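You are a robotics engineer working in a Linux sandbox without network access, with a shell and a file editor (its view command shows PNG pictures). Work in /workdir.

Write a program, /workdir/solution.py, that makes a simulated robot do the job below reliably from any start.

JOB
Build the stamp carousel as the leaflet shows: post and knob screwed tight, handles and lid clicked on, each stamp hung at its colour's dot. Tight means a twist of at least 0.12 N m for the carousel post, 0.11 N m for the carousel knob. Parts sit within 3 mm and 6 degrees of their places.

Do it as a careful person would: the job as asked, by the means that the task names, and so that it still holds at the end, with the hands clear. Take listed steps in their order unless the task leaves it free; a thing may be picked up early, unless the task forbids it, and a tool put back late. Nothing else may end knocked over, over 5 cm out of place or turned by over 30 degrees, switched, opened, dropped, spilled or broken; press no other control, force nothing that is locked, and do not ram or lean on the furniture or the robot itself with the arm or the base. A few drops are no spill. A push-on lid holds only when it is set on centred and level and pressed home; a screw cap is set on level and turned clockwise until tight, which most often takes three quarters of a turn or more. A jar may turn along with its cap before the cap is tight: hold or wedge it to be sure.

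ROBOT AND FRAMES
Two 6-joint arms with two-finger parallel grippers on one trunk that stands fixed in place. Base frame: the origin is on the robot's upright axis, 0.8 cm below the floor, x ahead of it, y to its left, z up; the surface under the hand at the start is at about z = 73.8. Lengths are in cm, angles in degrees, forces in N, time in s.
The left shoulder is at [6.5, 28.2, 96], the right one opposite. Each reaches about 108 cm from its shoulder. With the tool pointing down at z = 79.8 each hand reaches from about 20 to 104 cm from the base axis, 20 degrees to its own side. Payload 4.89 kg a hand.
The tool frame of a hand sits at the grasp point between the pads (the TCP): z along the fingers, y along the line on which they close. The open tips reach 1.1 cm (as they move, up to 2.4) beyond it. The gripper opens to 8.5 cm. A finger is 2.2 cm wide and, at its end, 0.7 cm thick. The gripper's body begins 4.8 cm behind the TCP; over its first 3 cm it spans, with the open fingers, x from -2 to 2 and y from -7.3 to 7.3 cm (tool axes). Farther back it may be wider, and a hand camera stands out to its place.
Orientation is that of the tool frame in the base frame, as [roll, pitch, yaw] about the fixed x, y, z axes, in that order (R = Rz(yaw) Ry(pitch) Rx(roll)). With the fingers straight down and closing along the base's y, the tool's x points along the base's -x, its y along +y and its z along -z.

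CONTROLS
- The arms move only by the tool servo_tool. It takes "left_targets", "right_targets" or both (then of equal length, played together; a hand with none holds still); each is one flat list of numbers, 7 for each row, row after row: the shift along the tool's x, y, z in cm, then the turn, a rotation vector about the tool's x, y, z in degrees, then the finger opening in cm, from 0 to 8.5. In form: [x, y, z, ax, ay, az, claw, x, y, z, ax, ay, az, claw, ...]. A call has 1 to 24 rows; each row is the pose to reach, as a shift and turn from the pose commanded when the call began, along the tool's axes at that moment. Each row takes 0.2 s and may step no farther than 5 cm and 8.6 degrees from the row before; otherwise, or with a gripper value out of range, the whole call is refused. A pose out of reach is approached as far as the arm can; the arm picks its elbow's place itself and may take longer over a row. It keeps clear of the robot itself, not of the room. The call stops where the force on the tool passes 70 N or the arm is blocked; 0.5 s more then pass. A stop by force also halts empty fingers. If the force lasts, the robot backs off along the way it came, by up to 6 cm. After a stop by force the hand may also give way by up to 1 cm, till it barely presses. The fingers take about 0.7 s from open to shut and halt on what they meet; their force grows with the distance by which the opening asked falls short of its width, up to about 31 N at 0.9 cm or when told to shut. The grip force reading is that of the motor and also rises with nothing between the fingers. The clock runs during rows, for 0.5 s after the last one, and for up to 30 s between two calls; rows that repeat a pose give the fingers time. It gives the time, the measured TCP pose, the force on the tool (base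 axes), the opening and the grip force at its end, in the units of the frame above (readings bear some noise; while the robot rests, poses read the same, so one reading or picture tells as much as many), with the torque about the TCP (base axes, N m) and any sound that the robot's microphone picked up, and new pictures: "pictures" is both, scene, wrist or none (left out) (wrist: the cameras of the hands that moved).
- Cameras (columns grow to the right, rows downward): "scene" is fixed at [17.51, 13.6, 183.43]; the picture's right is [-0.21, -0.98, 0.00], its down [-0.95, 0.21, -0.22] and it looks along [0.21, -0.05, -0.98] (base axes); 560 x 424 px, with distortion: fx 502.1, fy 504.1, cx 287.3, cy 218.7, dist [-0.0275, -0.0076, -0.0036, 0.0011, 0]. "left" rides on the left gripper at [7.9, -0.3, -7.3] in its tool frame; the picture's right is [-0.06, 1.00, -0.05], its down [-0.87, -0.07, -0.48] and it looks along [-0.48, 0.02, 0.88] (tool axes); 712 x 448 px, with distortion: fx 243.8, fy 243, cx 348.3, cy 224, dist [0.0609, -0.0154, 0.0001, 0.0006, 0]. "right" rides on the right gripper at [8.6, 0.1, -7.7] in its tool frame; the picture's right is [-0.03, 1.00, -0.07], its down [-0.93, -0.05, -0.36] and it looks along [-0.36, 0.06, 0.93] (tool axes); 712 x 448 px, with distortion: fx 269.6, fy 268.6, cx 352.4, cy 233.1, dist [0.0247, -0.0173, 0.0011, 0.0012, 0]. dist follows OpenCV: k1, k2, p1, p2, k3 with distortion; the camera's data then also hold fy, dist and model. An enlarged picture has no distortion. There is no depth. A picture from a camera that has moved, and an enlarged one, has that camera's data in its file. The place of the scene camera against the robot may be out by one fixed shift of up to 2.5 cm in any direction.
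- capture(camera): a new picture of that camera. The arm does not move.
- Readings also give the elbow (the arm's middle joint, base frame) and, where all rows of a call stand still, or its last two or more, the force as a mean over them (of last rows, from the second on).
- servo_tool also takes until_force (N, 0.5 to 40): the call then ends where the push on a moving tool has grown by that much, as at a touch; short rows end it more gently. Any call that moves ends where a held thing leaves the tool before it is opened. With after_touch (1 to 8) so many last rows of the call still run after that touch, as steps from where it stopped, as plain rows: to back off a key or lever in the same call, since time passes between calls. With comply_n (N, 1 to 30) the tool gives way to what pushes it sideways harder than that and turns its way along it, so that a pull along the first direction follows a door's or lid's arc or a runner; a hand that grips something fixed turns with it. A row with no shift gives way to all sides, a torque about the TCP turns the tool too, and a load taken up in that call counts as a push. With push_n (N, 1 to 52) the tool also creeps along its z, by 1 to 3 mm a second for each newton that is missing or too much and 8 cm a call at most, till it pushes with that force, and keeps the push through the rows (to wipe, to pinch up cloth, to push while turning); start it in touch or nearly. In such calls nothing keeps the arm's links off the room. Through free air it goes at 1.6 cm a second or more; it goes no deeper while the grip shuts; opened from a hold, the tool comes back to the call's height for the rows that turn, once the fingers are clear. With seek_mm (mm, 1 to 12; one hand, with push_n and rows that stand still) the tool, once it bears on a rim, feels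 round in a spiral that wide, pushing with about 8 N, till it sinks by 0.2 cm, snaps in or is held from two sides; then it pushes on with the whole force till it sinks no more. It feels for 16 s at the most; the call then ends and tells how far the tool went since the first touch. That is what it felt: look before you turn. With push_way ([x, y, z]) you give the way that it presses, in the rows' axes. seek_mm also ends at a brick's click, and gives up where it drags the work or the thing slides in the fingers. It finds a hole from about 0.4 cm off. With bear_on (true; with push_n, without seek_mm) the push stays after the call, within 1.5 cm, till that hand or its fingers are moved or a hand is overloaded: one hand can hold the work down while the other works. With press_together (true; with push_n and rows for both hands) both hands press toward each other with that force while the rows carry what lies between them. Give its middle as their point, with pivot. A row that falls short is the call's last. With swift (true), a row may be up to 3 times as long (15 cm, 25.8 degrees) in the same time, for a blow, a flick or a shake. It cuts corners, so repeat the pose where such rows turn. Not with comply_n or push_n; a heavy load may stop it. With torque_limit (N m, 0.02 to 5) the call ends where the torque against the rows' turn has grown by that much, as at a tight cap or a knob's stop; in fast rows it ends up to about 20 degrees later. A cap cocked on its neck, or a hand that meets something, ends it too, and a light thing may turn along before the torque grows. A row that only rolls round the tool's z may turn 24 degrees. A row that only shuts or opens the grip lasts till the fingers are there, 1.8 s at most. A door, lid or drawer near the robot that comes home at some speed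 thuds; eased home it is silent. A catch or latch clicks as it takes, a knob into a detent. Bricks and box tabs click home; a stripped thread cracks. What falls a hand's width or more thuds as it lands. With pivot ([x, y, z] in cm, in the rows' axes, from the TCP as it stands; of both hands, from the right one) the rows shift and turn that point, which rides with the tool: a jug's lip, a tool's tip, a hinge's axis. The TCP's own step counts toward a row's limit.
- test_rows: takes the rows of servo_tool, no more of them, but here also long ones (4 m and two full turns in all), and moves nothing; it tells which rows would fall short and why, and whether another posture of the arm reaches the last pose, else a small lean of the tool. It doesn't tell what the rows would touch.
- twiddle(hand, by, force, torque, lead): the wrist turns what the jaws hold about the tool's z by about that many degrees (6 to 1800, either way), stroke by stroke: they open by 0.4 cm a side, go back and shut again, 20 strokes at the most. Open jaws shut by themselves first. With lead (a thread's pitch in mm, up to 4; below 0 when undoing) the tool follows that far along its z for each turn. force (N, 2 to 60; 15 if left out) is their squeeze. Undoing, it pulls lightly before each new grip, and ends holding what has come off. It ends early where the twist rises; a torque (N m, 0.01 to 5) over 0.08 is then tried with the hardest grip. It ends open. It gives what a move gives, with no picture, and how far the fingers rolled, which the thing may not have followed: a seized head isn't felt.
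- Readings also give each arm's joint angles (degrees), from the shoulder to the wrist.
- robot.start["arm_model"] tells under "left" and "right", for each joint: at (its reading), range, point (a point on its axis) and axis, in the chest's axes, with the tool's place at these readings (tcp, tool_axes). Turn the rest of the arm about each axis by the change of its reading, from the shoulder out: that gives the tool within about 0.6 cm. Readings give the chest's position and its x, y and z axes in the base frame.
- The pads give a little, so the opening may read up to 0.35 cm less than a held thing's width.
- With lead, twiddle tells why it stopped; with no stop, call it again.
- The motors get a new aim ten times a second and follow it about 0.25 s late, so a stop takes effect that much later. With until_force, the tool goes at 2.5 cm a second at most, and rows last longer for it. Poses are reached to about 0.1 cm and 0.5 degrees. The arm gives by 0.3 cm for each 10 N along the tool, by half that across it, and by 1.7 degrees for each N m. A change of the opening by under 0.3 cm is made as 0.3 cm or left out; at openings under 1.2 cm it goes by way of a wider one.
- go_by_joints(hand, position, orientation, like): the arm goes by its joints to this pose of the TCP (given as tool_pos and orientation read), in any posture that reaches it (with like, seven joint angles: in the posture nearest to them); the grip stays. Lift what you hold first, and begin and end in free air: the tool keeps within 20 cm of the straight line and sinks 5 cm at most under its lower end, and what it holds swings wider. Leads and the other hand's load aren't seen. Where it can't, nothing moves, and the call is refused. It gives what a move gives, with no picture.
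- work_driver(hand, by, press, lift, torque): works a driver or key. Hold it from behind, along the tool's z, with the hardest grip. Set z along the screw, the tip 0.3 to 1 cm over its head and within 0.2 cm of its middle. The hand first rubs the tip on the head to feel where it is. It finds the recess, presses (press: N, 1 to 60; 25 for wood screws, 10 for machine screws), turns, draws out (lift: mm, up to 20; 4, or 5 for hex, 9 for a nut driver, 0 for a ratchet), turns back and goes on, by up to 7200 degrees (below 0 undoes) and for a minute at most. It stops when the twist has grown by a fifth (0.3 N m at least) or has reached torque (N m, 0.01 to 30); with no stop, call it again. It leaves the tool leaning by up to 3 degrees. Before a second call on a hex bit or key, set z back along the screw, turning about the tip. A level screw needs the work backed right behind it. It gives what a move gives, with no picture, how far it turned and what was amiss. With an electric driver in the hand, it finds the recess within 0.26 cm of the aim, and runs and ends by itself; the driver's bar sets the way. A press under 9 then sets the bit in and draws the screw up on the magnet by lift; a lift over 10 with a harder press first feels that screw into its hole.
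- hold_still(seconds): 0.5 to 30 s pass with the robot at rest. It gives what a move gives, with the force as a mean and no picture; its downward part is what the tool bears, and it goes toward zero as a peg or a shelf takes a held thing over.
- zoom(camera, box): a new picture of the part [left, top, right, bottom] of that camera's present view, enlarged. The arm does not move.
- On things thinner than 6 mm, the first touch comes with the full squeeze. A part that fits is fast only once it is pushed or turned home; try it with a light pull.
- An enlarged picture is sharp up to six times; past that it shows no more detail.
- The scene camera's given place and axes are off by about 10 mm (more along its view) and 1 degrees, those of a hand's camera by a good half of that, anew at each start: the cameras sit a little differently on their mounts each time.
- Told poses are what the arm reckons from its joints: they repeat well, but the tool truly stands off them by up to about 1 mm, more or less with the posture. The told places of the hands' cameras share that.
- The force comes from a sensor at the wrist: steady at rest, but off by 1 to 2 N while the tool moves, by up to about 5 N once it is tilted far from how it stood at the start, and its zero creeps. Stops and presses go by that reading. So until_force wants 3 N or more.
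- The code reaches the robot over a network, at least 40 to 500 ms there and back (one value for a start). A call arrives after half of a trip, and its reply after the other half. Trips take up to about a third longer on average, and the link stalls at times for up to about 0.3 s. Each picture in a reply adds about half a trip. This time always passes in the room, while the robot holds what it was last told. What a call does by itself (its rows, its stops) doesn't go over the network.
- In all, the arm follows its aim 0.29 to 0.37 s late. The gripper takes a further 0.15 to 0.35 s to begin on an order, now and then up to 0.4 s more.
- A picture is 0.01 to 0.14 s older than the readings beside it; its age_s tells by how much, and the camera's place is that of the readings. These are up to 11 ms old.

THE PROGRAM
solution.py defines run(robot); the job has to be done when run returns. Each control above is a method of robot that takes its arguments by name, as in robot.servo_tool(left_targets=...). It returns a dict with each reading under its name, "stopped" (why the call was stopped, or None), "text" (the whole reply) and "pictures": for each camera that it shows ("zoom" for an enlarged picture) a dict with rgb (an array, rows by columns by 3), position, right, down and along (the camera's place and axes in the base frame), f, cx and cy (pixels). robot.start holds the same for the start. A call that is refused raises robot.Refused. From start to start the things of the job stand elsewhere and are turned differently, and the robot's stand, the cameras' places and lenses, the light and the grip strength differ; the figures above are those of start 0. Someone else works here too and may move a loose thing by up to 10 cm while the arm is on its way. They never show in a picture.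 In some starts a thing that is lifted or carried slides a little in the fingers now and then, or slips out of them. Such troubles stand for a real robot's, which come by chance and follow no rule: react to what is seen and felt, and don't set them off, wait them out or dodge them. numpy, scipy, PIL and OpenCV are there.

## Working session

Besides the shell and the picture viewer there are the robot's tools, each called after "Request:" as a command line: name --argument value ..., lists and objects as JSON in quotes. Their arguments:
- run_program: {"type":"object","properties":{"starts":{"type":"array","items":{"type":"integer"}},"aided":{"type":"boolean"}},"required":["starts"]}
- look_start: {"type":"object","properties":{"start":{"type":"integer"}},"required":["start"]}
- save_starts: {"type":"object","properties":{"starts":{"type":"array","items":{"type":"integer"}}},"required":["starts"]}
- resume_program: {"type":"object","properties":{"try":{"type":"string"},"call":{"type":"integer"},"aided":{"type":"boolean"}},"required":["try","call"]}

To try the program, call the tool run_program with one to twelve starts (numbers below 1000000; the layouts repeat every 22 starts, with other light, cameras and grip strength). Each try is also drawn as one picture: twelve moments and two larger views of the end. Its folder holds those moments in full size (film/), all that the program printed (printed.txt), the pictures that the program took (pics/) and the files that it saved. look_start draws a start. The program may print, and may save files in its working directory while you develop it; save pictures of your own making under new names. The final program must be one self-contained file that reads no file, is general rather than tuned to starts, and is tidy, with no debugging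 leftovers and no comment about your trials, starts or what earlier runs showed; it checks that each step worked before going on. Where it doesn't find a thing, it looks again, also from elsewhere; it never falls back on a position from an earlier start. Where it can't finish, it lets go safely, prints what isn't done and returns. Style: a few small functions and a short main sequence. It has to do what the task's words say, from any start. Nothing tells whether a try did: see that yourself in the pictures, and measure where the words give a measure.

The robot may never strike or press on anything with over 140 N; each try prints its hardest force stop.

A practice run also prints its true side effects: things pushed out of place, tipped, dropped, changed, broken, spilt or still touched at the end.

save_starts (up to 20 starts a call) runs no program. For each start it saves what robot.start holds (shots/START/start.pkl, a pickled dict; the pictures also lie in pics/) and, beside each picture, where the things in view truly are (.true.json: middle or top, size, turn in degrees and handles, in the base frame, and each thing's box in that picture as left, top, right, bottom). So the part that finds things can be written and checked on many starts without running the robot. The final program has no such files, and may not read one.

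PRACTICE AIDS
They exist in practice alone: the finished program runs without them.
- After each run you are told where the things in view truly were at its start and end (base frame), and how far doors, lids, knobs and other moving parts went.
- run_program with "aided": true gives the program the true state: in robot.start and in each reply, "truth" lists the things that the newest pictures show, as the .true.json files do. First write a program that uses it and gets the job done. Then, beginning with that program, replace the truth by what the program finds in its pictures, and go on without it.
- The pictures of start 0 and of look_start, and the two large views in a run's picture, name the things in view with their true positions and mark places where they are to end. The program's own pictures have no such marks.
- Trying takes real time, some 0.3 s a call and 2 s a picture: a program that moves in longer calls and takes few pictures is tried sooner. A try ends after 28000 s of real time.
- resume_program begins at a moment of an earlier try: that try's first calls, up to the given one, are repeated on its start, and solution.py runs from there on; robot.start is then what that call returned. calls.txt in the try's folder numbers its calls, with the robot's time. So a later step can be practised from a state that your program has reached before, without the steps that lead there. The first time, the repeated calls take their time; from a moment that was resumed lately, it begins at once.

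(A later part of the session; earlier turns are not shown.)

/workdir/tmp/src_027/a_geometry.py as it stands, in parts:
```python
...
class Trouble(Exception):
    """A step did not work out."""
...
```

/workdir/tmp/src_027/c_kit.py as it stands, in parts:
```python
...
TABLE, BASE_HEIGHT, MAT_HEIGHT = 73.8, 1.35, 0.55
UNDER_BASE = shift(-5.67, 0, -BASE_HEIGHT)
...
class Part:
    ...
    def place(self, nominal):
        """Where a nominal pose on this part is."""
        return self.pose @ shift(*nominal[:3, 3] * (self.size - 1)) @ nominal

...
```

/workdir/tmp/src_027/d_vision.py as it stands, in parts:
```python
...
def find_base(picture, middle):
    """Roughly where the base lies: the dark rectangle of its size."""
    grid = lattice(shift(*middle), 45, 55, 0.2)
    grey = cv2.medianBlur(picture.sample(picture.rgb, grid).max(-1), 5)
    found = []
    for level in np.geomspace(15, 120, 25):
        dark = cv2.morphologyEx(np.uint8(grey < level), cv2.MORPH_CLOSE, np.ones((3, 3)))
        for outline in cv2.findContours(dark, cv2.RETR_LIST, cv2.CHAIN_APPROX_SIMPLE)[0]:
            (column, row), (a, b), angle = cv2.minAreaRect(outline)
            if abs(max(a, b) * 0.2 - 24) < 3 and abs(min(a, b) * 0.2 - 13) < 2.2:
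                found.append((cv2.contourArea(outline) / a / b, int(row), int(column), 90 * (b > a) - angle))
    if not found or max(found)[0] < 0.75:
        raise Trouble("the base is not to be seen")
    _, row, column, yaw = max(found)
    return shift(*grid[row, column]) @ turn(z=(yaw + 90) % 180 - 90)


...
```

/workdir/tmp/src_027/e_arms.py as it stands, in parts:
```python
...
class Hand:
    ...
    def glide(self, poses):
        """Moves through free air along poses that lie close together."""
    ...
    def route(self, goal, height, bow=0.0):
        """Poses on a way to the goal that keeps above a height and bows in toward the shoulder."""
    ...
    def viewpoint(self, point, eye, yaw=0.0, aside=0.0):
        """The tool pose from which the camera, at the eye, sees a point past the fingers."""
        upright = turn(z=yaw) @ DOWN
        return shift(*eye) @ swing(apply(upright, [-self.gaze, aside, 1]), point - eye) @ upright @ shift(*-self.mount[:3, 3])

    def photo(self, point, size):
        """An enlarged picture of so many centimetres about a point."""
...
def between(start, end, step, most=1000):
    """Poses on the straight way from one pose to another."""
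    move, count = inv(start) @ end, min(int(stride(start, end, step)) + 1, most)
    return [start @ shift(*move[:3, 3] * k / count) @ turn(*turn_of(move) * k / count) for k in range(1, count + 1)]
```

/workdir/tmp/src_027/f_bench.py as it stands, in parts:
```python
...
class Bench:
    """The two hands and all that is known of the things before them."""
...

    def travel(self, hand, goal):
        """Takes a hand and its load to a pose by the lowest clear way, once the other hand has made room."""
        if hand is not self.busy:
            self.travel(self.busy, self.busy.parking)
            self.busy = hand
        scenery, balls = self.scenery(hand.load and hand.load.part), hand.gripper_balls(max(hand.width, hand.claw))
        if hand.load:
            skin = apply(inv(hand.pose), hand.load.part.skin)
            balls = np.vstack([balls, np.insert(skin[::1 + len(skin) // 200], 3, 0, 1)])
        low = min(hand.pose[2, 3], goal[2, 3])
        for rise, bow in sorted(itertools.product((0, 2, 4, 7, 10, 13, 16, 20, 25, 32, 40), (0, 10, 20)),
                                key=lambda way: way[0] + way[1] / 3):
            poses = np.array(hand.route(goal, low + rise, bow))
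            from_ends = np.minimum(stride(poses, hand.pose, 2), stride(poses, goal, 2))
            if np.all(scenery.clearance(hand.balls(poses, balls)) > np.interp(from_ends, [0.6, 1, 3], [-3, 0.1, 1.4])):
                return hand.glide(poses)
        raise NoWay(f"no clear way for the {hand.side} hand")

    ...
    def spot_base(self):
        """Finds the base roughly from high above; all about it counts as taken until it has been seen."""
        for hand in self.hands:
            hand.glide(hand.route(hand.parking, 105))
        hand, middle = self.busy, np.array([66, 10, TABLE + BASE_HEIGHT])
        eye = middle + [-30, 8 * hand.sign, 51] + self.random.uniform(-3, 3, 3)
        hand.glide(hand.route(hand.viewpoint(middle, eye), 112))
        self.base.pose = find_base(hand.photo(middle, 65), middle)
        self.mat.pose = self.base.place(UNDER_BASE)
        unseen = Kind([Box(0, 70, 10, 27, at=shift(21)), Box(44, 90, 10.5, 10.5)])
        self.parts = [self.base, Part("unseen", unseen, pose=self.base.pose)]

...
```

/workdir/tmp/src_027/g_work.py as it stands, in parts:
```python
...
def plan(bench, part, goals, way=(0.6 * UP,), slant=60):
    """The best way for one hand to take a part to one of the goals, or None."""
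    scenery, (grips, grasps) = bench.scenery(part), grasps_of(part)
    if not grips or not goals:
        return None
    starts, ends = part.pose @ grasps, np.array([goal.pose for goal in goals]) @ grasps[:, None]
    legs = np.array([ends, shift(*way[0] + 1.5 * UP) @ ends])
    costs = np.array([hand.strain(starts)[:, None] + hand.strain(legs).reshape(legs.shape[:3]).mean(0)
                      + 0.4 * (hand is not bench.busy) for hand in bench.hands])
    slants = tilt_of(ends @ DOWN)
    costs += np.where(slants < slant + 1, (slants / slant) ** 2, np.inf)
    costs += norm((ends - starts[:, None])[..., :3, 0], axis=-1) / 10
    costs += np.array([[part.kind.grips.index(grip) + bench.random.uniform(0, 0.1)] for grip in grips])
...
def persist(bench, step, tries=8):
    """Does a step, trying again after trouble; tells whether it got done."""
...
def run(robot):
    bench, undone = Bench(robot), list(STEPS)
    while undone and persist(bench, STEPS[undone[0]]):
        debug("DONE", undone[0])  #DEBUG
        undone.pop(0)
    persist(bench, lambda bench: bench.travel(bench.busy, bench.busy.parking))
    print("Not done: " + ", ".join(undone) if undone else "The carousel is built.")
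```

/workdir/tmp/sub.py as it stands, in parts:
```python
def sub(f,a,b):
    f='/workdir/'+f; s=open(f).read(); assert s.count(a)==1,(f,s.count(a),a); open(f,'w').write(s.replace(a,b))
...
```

View /workdir/tmp/m.png

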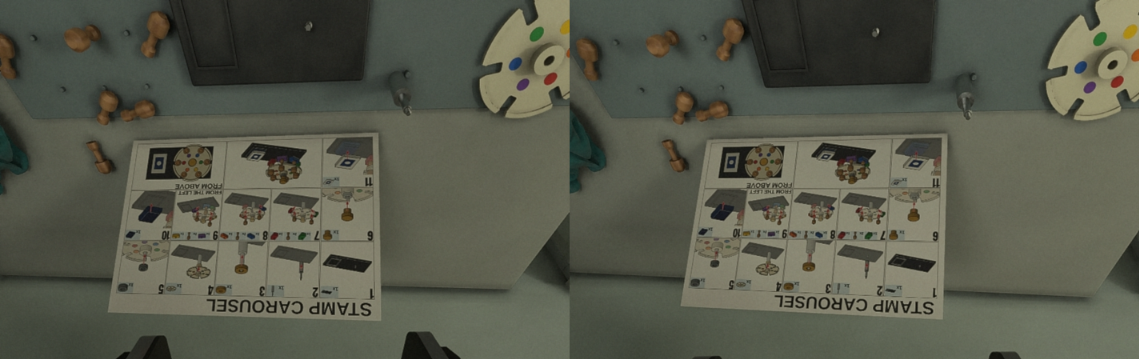

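```bash
cd /workdir && PYTHONPATH=tmp python3 - <<'E'
from sub import *
V,A,B,W,K='src/d_vision.py','src/e_arms.py','src/f_bench.py','src/g_work.py','src/c_kit.py'
between(B,"        hand, middle = self.busy, np.array([66","        self.mat.pose = self.base.place(UNDER_BASE)",'''        hand = self.busy
        for ahead in (48, 66, 84):
            middle = np.array([ahead, 10, TABLE + BASE_HEIGHT])
            eye = [20 + ahead / 4, 10 + 8 * hand.sign, 126] + self.random.uniform(-3, 3, 3)
            hand.glide(hand.route(hand.viewpoint(middle, eye), 112))
            self.base.pose = find_base(hand.photo(middle, 65), middle)
            if self.base.pose is not None:
                break
        else:
            raise Trouble("the base is not to be seen")
''')
sub(V,'''        raise Trouble("the base is not to be seen")''','''        return None''')
sub(V,'"""Roughly where the base lies: the dark rectangle of its size."""','"""Roughly where the base lies: the dark rectangle of its size, if there is one."""')
between(W,"    persist(bench, lambda bench: bench.travel(bench.busy",None,'''    if bench.parts:
        persist(bench, Bench.park)
    print("Not done: " + ", ".join(undone) if undone else "The carousel is built.")
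''')
sub(B,'''            self.travel(self.busy, self.busy.parking)
''','''            self.park()
''')
sub(B,'''    def travel(self, hand, goal):''','''    def park(self):
        self.travel(self.busy, self.busy.parking)

    def travel(self, hand, goal):''')
E
tmp/tr.sh 027_start2 2 "fell short"; tmp/tr.sh 027_start2 3 "met some"; tmp/tr.sh 027_start10 3 "met some"; echo; tmp/tr.sh 027_start11 4 ; echo; tmp/tr.sh 027_start16 7 collar;  tmp/tr.sh 027_start16 2 pad; tmp/tr.sh 027_start6 2 collar
```

```text
228 approach [0.65 -0.22 -0.01] [-0.45 -5.44 -0.15]
229 approach [0.68 -0.35 0.13] [-0.45 -4.94 -0.14]
229 TROUBLE the left arm fell short 
--
260 approach [1.03 -0.01 -0.28] [-0.10 -11.19 -0.02]
261 approach [1.17 -0.03 -0.10] [-0.10 -11.19 -0.02]
261 TROUBLE the left arm fell short 
--
291 approach [1.12 -0.06 -0.18] [-0.33 -12.29 0.06]
292 approach [1.24 -0.02 -0.04] [0.13 -12.09 0.21]
292 TROUBLE the left arm fell short 
649 in hand handle 0.58 [0.05 0.02 0.02] 0.37 ERR[0.04 0 0.01] t84
653 in hand handle 0.10 [0.09 0.03 0.60] 0.94 ERR[0.56 -0.31 0.73] t53
653 slide 0.48 [0.04 0.01 0.58] [0.01 0.57 -0.05]
654 TROUBLE the right hand met something 
393 in hand red 0.20 [-0.45 -0.03 0.50] -2.08 ERR[0.20 0.78 0.14] t90
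398 in hand red 0.18 [-0.39 -0.03 0.49] 0.41 ERR[-0.03 0.11 0.84] t171
398 slide 0.10 [0.04 0 -0.03] [0.03 2.49 0.03]
399 TROUBLE the right hand met something 

201 !! None stopped in row 6 (left hand): it sank and bears again, or is held from two sides
202 touch disc [-0.06 -0.06 -0.09] [0.09 0.09 0.39]
208 find disc 0.59 [48.32 15.17 83.81] 0.44 moved [0.06 0.01 0.88] ERR[-0.08 0.07 0.01] t0
208 seated? disc 0.22 0.09 1.36
208 TROUBLE the disc does not sit as it should 
--
225 in hand disc 0.42 [0 0 0] -0.08 ERR[-0.11 0.06 -0.02] t0
226 in hand disc 0.41 [0 0 0] -0.07 ERR[-0.11 0.06 -0.02] t0
226 slide 0 [0 0 0] [0 0.01 0]
227 confirm base 0.65 [0 -0.07 0] 0.06
228 TROUBLE the left hand met something 
--
251 in hand disc 0.54 [0 0 0.02] 0.30 ERR[-0.07 0.05 0.01] t0
252 in hand disc 0.52 [0 0 0.02] 0.30 ERR[-0.07 0.05 0.01] t0
252 slide 0 [0 0 0] [-0.01 -0.01 0]
253 confirm base hidden
254 TROUBLE the left hand met something 
--
275 in hand disc 0.44 [0.01 0 -0.03] -0.15 ERR[0 0.01 -0.04] t0
276 in hand disc 0.42 [0.01 0 -0.03] -0.15 ERR[0 0.01 -0.04] t0
276 slide 0 [0 0 0] [0 0 0.01]
277 confirm base hidden
278 TROUBLE the left hand met something 
--
902 touch pad [-0.08 -0.11 -0.19] [0.13 0.20 1.47]
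908 find pad 0.61 [48.28 3.43 76.60] 7.67 moved [0.16 -0.06 9.05] ERR[-0.12 0.13 0] t5
908 levelled 0.58 [48.38 3.37 76.57] ERR[-0.02 0.07 -0.03] t5
908 seated? pad 0.33 0.23 0.74
908 TROUBLE the pad does not sit as it should 

213 confirm disc 0.60 [-0.04 -0.02 0] 0
214 approach [0.02 -0.02 0] [-0.12 0.05 0.24]
215 touch collar [0.68 0 -1.31] [0 1.48 0.05]
216 !! None stopped in row 6 (left hand): it sank and bears again, or is held from two sides
217 touch collar [0.67 -0.07 -1.30] [0.08 1.47 0.44]
218 !! None stopped in row 6 (left hand): it sank and bears again, or is held from two sides
219 touch collar [0.65 -0.02 -1.32] [0.02 1.47 0.50]
219 TROUBLE the collar does not go into its place 
825 find base 0.59 [53.85 19.49 75.05] 0.68 moved [0.09 -0.02 0.68] 
828 confirm pad 0 [0.07 -0.11 -0.02] 0.77
828 TROUBLE the pad has moved 
241 approach [0 -0.02 -0.01] [0.30 0 0.18]
242 confirm collar 0.02 [0 0 0] 0
242 TROUBLE the collar has moved 
```

```bash
cd /workdir && wc -l src/*.py && cat build.sh
```

```text
   93 src/a_geometry.py
   63 src/b_shapes.py
  165 src/c_kit.py
  385 src/d_vision.py
  190 src/e_arms.py
  233 src/f_bench.py
  506 src/g_work.py
 1635 total
#!/bin/bash
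# build.sh [final]: src/*.py -> solution.py (with log.txt debugging unless final)
cd /workdir
if [ "$1" = final ]; then cat src/*.py | grep -v '#DEBUG' > solution.py; else cat src/*.py tmp/debug_tail.py > solution.py; fi
python3 -c "exec(open('solution.py').read())" && wc -l solution.py
```

```bash
cd /workdir && cat src/a_geometry.py src/b_shapes.py src/c_kit.py
```

```text
"""Builds the stamp carousel: post, bearing, disc, collar, knob, six stamps, ink pad and lid.

The parts are found by fitting their shapes to the pictures of the hand cameras. Every move is planned
against what has been seen, and every step is checked and, if need be, tried again.
"""
import itertools
from collections import namedtuple
from contextlib import suppress
from functools import cache, cached_property, partial

import cv2
import numpy as np
from scipy.optimize import least_squares
from scipy.spatial import cKDTree
from scipy.spatial.transform import Rotation

inv, norm = np.linalg.inv, np.linalg.norm
UP = np.array([0.0, 0.0, 1.0])


class Trouble(Exception):
    """A step did not work out."""


class NoWay(Trouble):
    """A hand cannot get to a pose."""


class Lost(Trouble):
    """A part was looked for everywhere in vain."""


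# Besides the above, a picture that shows next to nothing can leave a computation without data.
MISHAPS = Trouble, ValueError, LookupError, cv2.error


# ---------------------------------------------------------------- poses (4 x 4; cm and degrees)

def shift(x=0.0, y=0.0, z=0.0):
    pose = np.eye(4)
    pose[:3, 3] = x, y, z
    return pose


def turn(x=0.0, y=0.0, z=0.0):
    """The turn by a rotation vector."""
    pose = np.eye(4)
    pose[:3, :3] = cv2.Rodrigues(np.radians([x, y, z]).astype(float))[0]
    return pose


def about(point, rotation):
    return shift(*point) @ rotation @ shift(*-point)


def turn_of(pose):
    return Rotation.from_matrix(pose[..., :3, :3]).as_rotvec(degrees=True)


def tilt_of(pose):
    return np.degrees(np.arccos(np.clip(pose[..., 2, 2], -1, 1)))


def apply(pose, points):
    return np.asarray(points) @ pose[:3, :3].T + pose[:3, 3]


def unit(vectors):
    return vectors / np.maximum(norm(vectors, axis=-1, keepdims=True), 1e-9)


def swing(start, end):
    """The shortest turn that takes one direction to another."""
    axis = np.cross(start, end)
    return turn(*unit(axis) * np.degrees(np.arctan2(norm(axis), np.dot(start, end))))


def heading(vector):
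    return np.degrees(np.arctan2(vector[..., 1], vector[..., 0]))


def lattice(pose, half_x, half_y, step):
    """A grid of points in the xy plane of a pose."""
    x, y = (np.arange(-round(half / step), round(half / step) + 1) * step for half in (half_x, half_y))
    return apply(pose, np.stack(np.meshgrid(x, y, [0.0], indexing="ij"), -1)[:, :, 0])


def circle(radius, height, count=8):
    angle = np.linspace(0, 2 * np.pi, count, endpoint=False)
    return np.column_stack([radius * np.cos(angle), radius * np.sin(angle), np.full(count, height)])


LEVEL, DOWN = np.eye(4), turn(y=180)


# ---------------------------------------------------------------- shapes

class Round:
    """A turned body about an upright axis: (radius, height) pairs from the bottom up."""

    def __init__(self, *profile, at=LEVEL):
        self.profile, self.at = profile, at

    def holds(self, points):
        x, y, z = np.moveaxis(apply(inv(self.at), points), -1, 0)
        radii, heights = zip(*self.profile)
        return np.hypot(x, y) < np.interp(z, heights, radii, 0, 0) - 0.01

    def edges(self, eye):
        """Points on the rims and on the flanks as seen from the eye, each with its edge's direction."""
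        eye = apply(inv(self.at), eye)
        rims = [circle(radius, height, int(10 + 14 * radius)) for radius, height in self.profile]
        lines = [np.hstack([rim, unit(np.cross(UP, rim))]) for rim in rims]
        for (r0, z0), (r1, z1) in itertools.pairwise(self.profile):
            cos = (r0 + (r1 - r0) * (eye[2] - z0) / max(z1 - z0, 1e-6)) / max(norm(eye[:2]), 1e-6)
            if abs(cos) < 1:
                for angle in np.arctan2(eye[1], eye[0]) + np.arccos(cos) * np.array([-1, 1]):
                    way = np.array([np.cos(angle), np.sin(angle), 0])
                    lines.append(segment(r0 * way + z0 * UP, r1 * way + z1 * UP))
        return placed(self.at, np.vstack(lines))

    def skin(self):
        """Points all over the surface."""
        outline = itertools.pairwise([*self.profile, (0, self.profile[-1][1])])
        rings = np.vstack([np.linspace(a, b, int(norm(np.subtract(a, b)) / 0.3) + 2) for a, b in outline])
        return apply(self.at, np.vstack([circle(r, z, 4 * int(1 + 5.5 * r)) for r, z in rings]))


class Box:
    """A box of a given length and width between two heights."""

    def __init__(self, length, width, bottom, top, at=LEVEL):
        self.half = np.array([length, width, top - bottom]) / 2
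        self.at = at @ shift(z=(bottom + top) / 2)
        corners = np.unique(np.array(list(itertools.product((-1, 1), repeat=3))) * self.half + 0.0, axis=0)
        self.lines = [segment(a, b) for a, b in itertools.combinations(corners, 2) if np.sum(a != b) == 1]

    def holds(self, points):
        return np.all(np.abs(apply(inv(self.at), points)) < self.half - 0.01, -1)

    def edges(self, eye):
        return placed(self.at, np.vstack(self.lines))

    def skin(self):
        grid = np.stack(np.meshgrid(*[np.linspace(-half, half, int(half / 0.15 + 1.99)) for half in self.half]), -1)
        return apply(self.at, grid[np.any(np.abs(grid) == self.half, -1)])


def segment(start, end):
    count = int(1 + 4.1 * norm(end - start) ** 0.8)
    points = start + np.outer((np.arange(count) + 0.5) / count, end - start)
    return np.hstack([points, np.tile(unit(end - start), (count, 1))])


def placed(pose, edges):
    return np.hstack([apply(pose, edges[:, :3]), edges[:, 3:] @ pose[:3, :3].T])


# ---------------------------------------------------------------- the kit

Grip = namedtuple("Grip", "height width axes sill", defaults=[-np.inf])
Grip.__doc__ = "The pads meet this high on the part's axis, close along y of any of the axes and stay above the sill."

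ALL_ROUND = [turn(z=angle) for angle in range(0, 360, 15)]
ACROSS, ALONG, ENDWISE = [LEVEL, turn(z=180)], [turn(z=90), turn(z=-90)], [turn(x=90), turn(x=-90)]

# Logarithms of red / green, blue / green and green, less those of the mat.
COLOURS = dict(red=(1.07, -0.11, -0.65), orange=(0.66, -0.85, -0.15), yellow=(0.25, -1.3, 0.33),
               green=(-0.68, -0.56, 0.07), blue=(-0.42, 0.55, -0.25), purple=(0.45, 0.63, -0.5),
               brass=(0.33, -1.17, -0.17), wood=(0.35, -0.44, -0.14), cream=(0.09, -0.06, 0.52),
               grey=(0.05, 0.01, 0.04), steel=(0.03, 0.0, -0.3), black=(0.07, 0.0, -0.73),
               navy=(-0.04, 0.45, -0.9), denim=(-0.2, 0.51, -0.5))
DOTS = {colour: turn(z=60 * k) for k, colour in enumerate(("red", "orange", "yellow", "green", "blue", "purple"))}


class Kind:
    """A sort of part at its nominal size: its shape and colours, how it can lie and how it can be held.

    paint and marks give points that show each colour; marks are on the top only.
    period is the turn about its axis after which it looks the same, 0 for a round part.
    convincing is the agreement with the pictures from which it counts as found.
    """

    def __init__(self, solids, paint=(), marks=(), period=0, lying=(), grips=(), convincing=0.22):
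        self.solids, self.period, self.rests, self.grips = solids, period, [LEVEL, *lying], grips
        self.paint, self.marks, self.convincing = dict(paint), dict(marks), convincing
        self.skin = np.vstack([solid.skin() for solid in solids])
        self.centre = (self.skin.min(0) + self.skin.max(0)) / 2
        self.radius = norm(self.skin - self.centre, axis=1).max()
        self.tree, self.sketches = cKDTree(self.skin), {}

    def edges(self, eye):
        """The edges that the part itself does not hide from the eye."""
        edges = np.vstack([solid.edges(eye) for solid in self.solids])
        rays = edges[:, None, :3] + unit(eye - edges[:, None, :3]) * np.geomspace(0.06, 8, 28)[:, None]
        return edges[~np.any([solid.holds(rays).any(1) for solid in self.solids], 0)]

    def sketch(self, eye):
        """Some of the edges as seen from about that direction."""
        way = tuple(np.round(7 * unit(eye - self.centre)))
        if way not in self.sketches:
            edges = self.edges(self.centre + 40 * unit(np.array(way)))
            self.sketches[way] = edges[::1 + len(edges) // 90]
        return self.sketches[way]

    def colours(self, pose):
        return self.paint | self.marks if pose[2, 2] > 0.7 else self.paint


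def ring_kind(radius, height, colour):
    return Kind([Round((radius, 0), (radius, height)), Round((0.495, height)), Round((0.495, 0))],
                {colour: circle(radius / 2 + 0.25, 0.7)}, lying=[turn(y=90)],
                grips=[Grip(0.55, 2 * radius, ALL_ROUND), Grip(height / 2, height, ENDWISE)], convincing=0.36)


def block_kind(colour):
    return Kind([Box(3.86, 2.0, 0.25, 1.68), Box(3.6, 1.75, 0, 0), Round((0.32, 1.68), (0.32, 2.16), (0.23, 2.34))],
                {colour: lattice(shift(z=1.25), 1.2, 0.4, 0.6)}, period=180,
                lying=[turn(x=90), turn(y=90), turn(x=140)], grips=[Grip(1.1, 2.0, ACROSS), Grip(1.1, 3.86, ALONG)])


def stamp_kind(block):
    """A block with its handle on."""
    return Kind([*block.solids[:2], Round(*HANDLE.solids[0].profile, at=ON_BLOCK)],
                block.paint | {"wood": apply(ON_BLOCK, HANDLE.paint["wood"])}, period=180,
                lying=[turn(x=88), turn(y=104)],
                grips=[Grip(5.85, 2.21, ALL_ROUND, 5.0), Grip(1.0, 3.86, ALONG), Grip(1.0, 2.0, ACROSS)])


STUD, FRAME, LOGO, ON_BLOCK = shift(0, 4.74), shift(0, -7.35) @ turn(z=90), shift(-4.73, 4.77), shift(z=1.68)
ON_BEARING, IN_SLOT = STUD @ shift(z=7.27) @ turn(z=-90), shift(5.36, 0, -4.38) @ turn(z=90)
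TABLE, BASE_HEIGHT, MAT_HEIGHT = 73.8, 1.35, 0.55
UNDER_BASE = shift(-5.67, 0, -BASE_HEIGHT)

MAT = Kind([Box(31.7, 80.2, 0, 0), *[Round((0.3, 0), (0.3, 0.55), at=shift(*peg)) for peg in
                                     [(11.2, 17.4), *itertools.product((5.7, 11.65), (-18.6, -25.1, -31.6))]]],
           {"grey": circle(12, 0)})
SHEET = Kind([Box(0, *rectangle) for rectangle in
              ((40.3, 0, 28.7), (38.5, 0.7, 25.9), (38.5, 9.1, 17.5), (23.1, 9.1, 25.9), (7.7, 9.1, 25.9))])
STAND = Kind([Box(0, 40.7, -0.5, 29.5), *[Box(13, 0, 0, 29, at=shift(6.5, y)) for y in (-20.2, 20.2)]])
BASE = Kind([Box(11.9, 23.1, -1.2, -0.08), Round((0.41, 0), (0.41, 1.2), (0.31, 1.33), at=STUD),
             Box(5.02, 7.35, 0.36, 0.36, at=FRAME), Box(5.62, 7.95, 0, 0.36, at=FRAME)],
            {"black": lattice(LEVEL, 3, 9, 3)}, period=360)
POST = Kind([Round((1.02, 0), (1.02, 6.35), (0.46, 6.35), (0.46, 10), (0.29, 10), (0.29, 11.1))],
            {"steel": np.outer(range(1, 10), UP)}, lying=[turn(y=90)],
            grips=[Grip(5.7, 2.04, ALL_ROUND), Grip(4.0, 2.04, ACROSS)])
BEARING, COLLAR = ring_kind(1.486, 0.92, "brass"), ring_kind(1.118, 0.89, "grey")
DISC = Kind([Round((7, 0), (7, 0.45)), Round((7, 0.62)), Round((6.43, 0.62)), Round((1.49, 0.47), (1.49, 1.83)),
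             Round((0.487, 1.83)), *[Round((0.68, 0.47), at=way @ shift(3.07)) for way in DOTS.values()],
             *[Box(1.68, 1.16, 0.47, 0.47, at=way @ shift(5.66)) for way in DOTS.values()]],
            {"cream": circle(4.3, 0.4, 12)},
            {colour: apply(way @ shift(3.07), circle(0.3, 0.47, 3)) for colour, way in DOTS.items()},
            period=360, grips=[Grip(1.4, 2.98, ALL_ROUND, 0.5)])
KNOB = Kind([Round((0.9, 0), (0.9, 1.2), (1.365, 1.43), (1.365, 2.46))], {"brass": circle(0.9, 1.9)},
            lying=[turn(y=82), DOWN], grips=[Grip(1.95, 2.75, ALL_ROUND)], convincing=0.33)
HANDLE = Kind([Round((0.79, 0), (0.79, 0.84), (0.48, 1.31), (0.48, 3.17), (1.04, 3.17), (1.106, 3.42),
                     (1.106, 4.72), (0.555, 5.31))],
              {"wood": np.vstack([circle(0.4, 0.4, 4), np.outer([1.3, 2, 2.7, 4.9], UP), circle(0.75, 4)])},
              lying=[turn(y=84.5)],
              grips=[Grip(4.07, 2.21, ALL_ROUND), Grip(2.65, 5.31, ENDWISE), Grip(0.45, 1.58, ACROSS)])
PAD = Kind([Box(4.8, 7.15, 0, 1.1), Box(4.42, 6.8, 1.1, 1.8), Box(3.72, 6.15, 1.8, 1.8)],
           {"navy": lattice(shift(z=1.2), 1.5, 3, 1.5)}, period=180, lying=[turn(y=90), DOWN],
           grips=[Grip(0.85, 7.15, ACROSS, 0.42), Grip(0.6, 7.15, ACROSS), Grip(0.6, 4.8, ALONG)])
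LID = Kind([Box(4.98, 7.33, 0, 0.95), Box(3.09, 4.57, 0.95, 0.95), Round((0.81, 0.95))],
           {"cream": np.sign(circle(1, 1).round(3)) * [2, 3, 0.8]}, {"denim": circle(1, 0.95) * [1.2, 1.7, 1]},
           period=180, lying=[turn(y=75), DOWN], grips=[Grip(0.55, 7.33, ACROSS), Grip(0.55, 4.98, ALONG)],
           convincing=0.4)
BLOCKS = {colour: block_kind(colour) for colour in DOTS}
STAMPS = {colour: stamp_kind(block) for colour, block in BLOCKS.items()}
KIT = [("disc", DISC), ("lid", LID), ("pad", PAD), *BLOCKS.items(), ("bearing", BEARING), ("knob", KNOB),
       *[("handle", HANDLE)] * 6, ("post", POST), ("collar", COLLAR)]


class Part:
    """A thing on the bench and where it is believed to be; fixed on a host, it goes along with it."""

    def __init__(self, name, kind, size=1.0, pose=None):
        self.name, self.kind, self.size, self.host, self.local = name, kind, size, None, pose

    @property
    def pose(self):
        return self.host.pose @ self.local if self.host else self.local

    @pose.setter
    def pose(self, pose):
        self.local = inv(self.host.pose) @ pose if self.host else pose

    @property
    def frame(self):
        """Takes nominal points of its kind to the base frame."""
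        return self.pose @ np.diag([self.size] * 3 + [1])

    @property
    def centre(self):
        return apply(self.frame, self.kind.centre)

    @property
    def skin(self):
        return apply(self.frame, self.kind.skin)

    def at(self, pose):
        """A copy in another place."""
        return Part(self.name, self.kind, self.size, pose)

    def place(self, nominal):
        """Where a nominal pose on this part is."""
        return self.pose @ shift(*nominal[:3, 3] * (self.size - 1)) @ nominal

    def fix_on(self, host):
        self.host, self.pose = host, self.pose
        return self

    def alike(self, pose):
        """The poses in which the part looks the same as in this one."""
        return [pose @ turn(z=angle) for angle in range(0, 360, self.kind.period or 15)]

    def off(self, pose):
        """How far the part is from a pose: sideways, upward and in degrees."""
        gap = self.centre - self.at(pose).centre
        angles = norm(turn_of(inv(self.pose) @ self.alike(pose)), axis=1)
        return norm(gap[:2]), gap[2], angles.min() if self.kind.period else tilt_of(inv(self.pose) @ pose)
```

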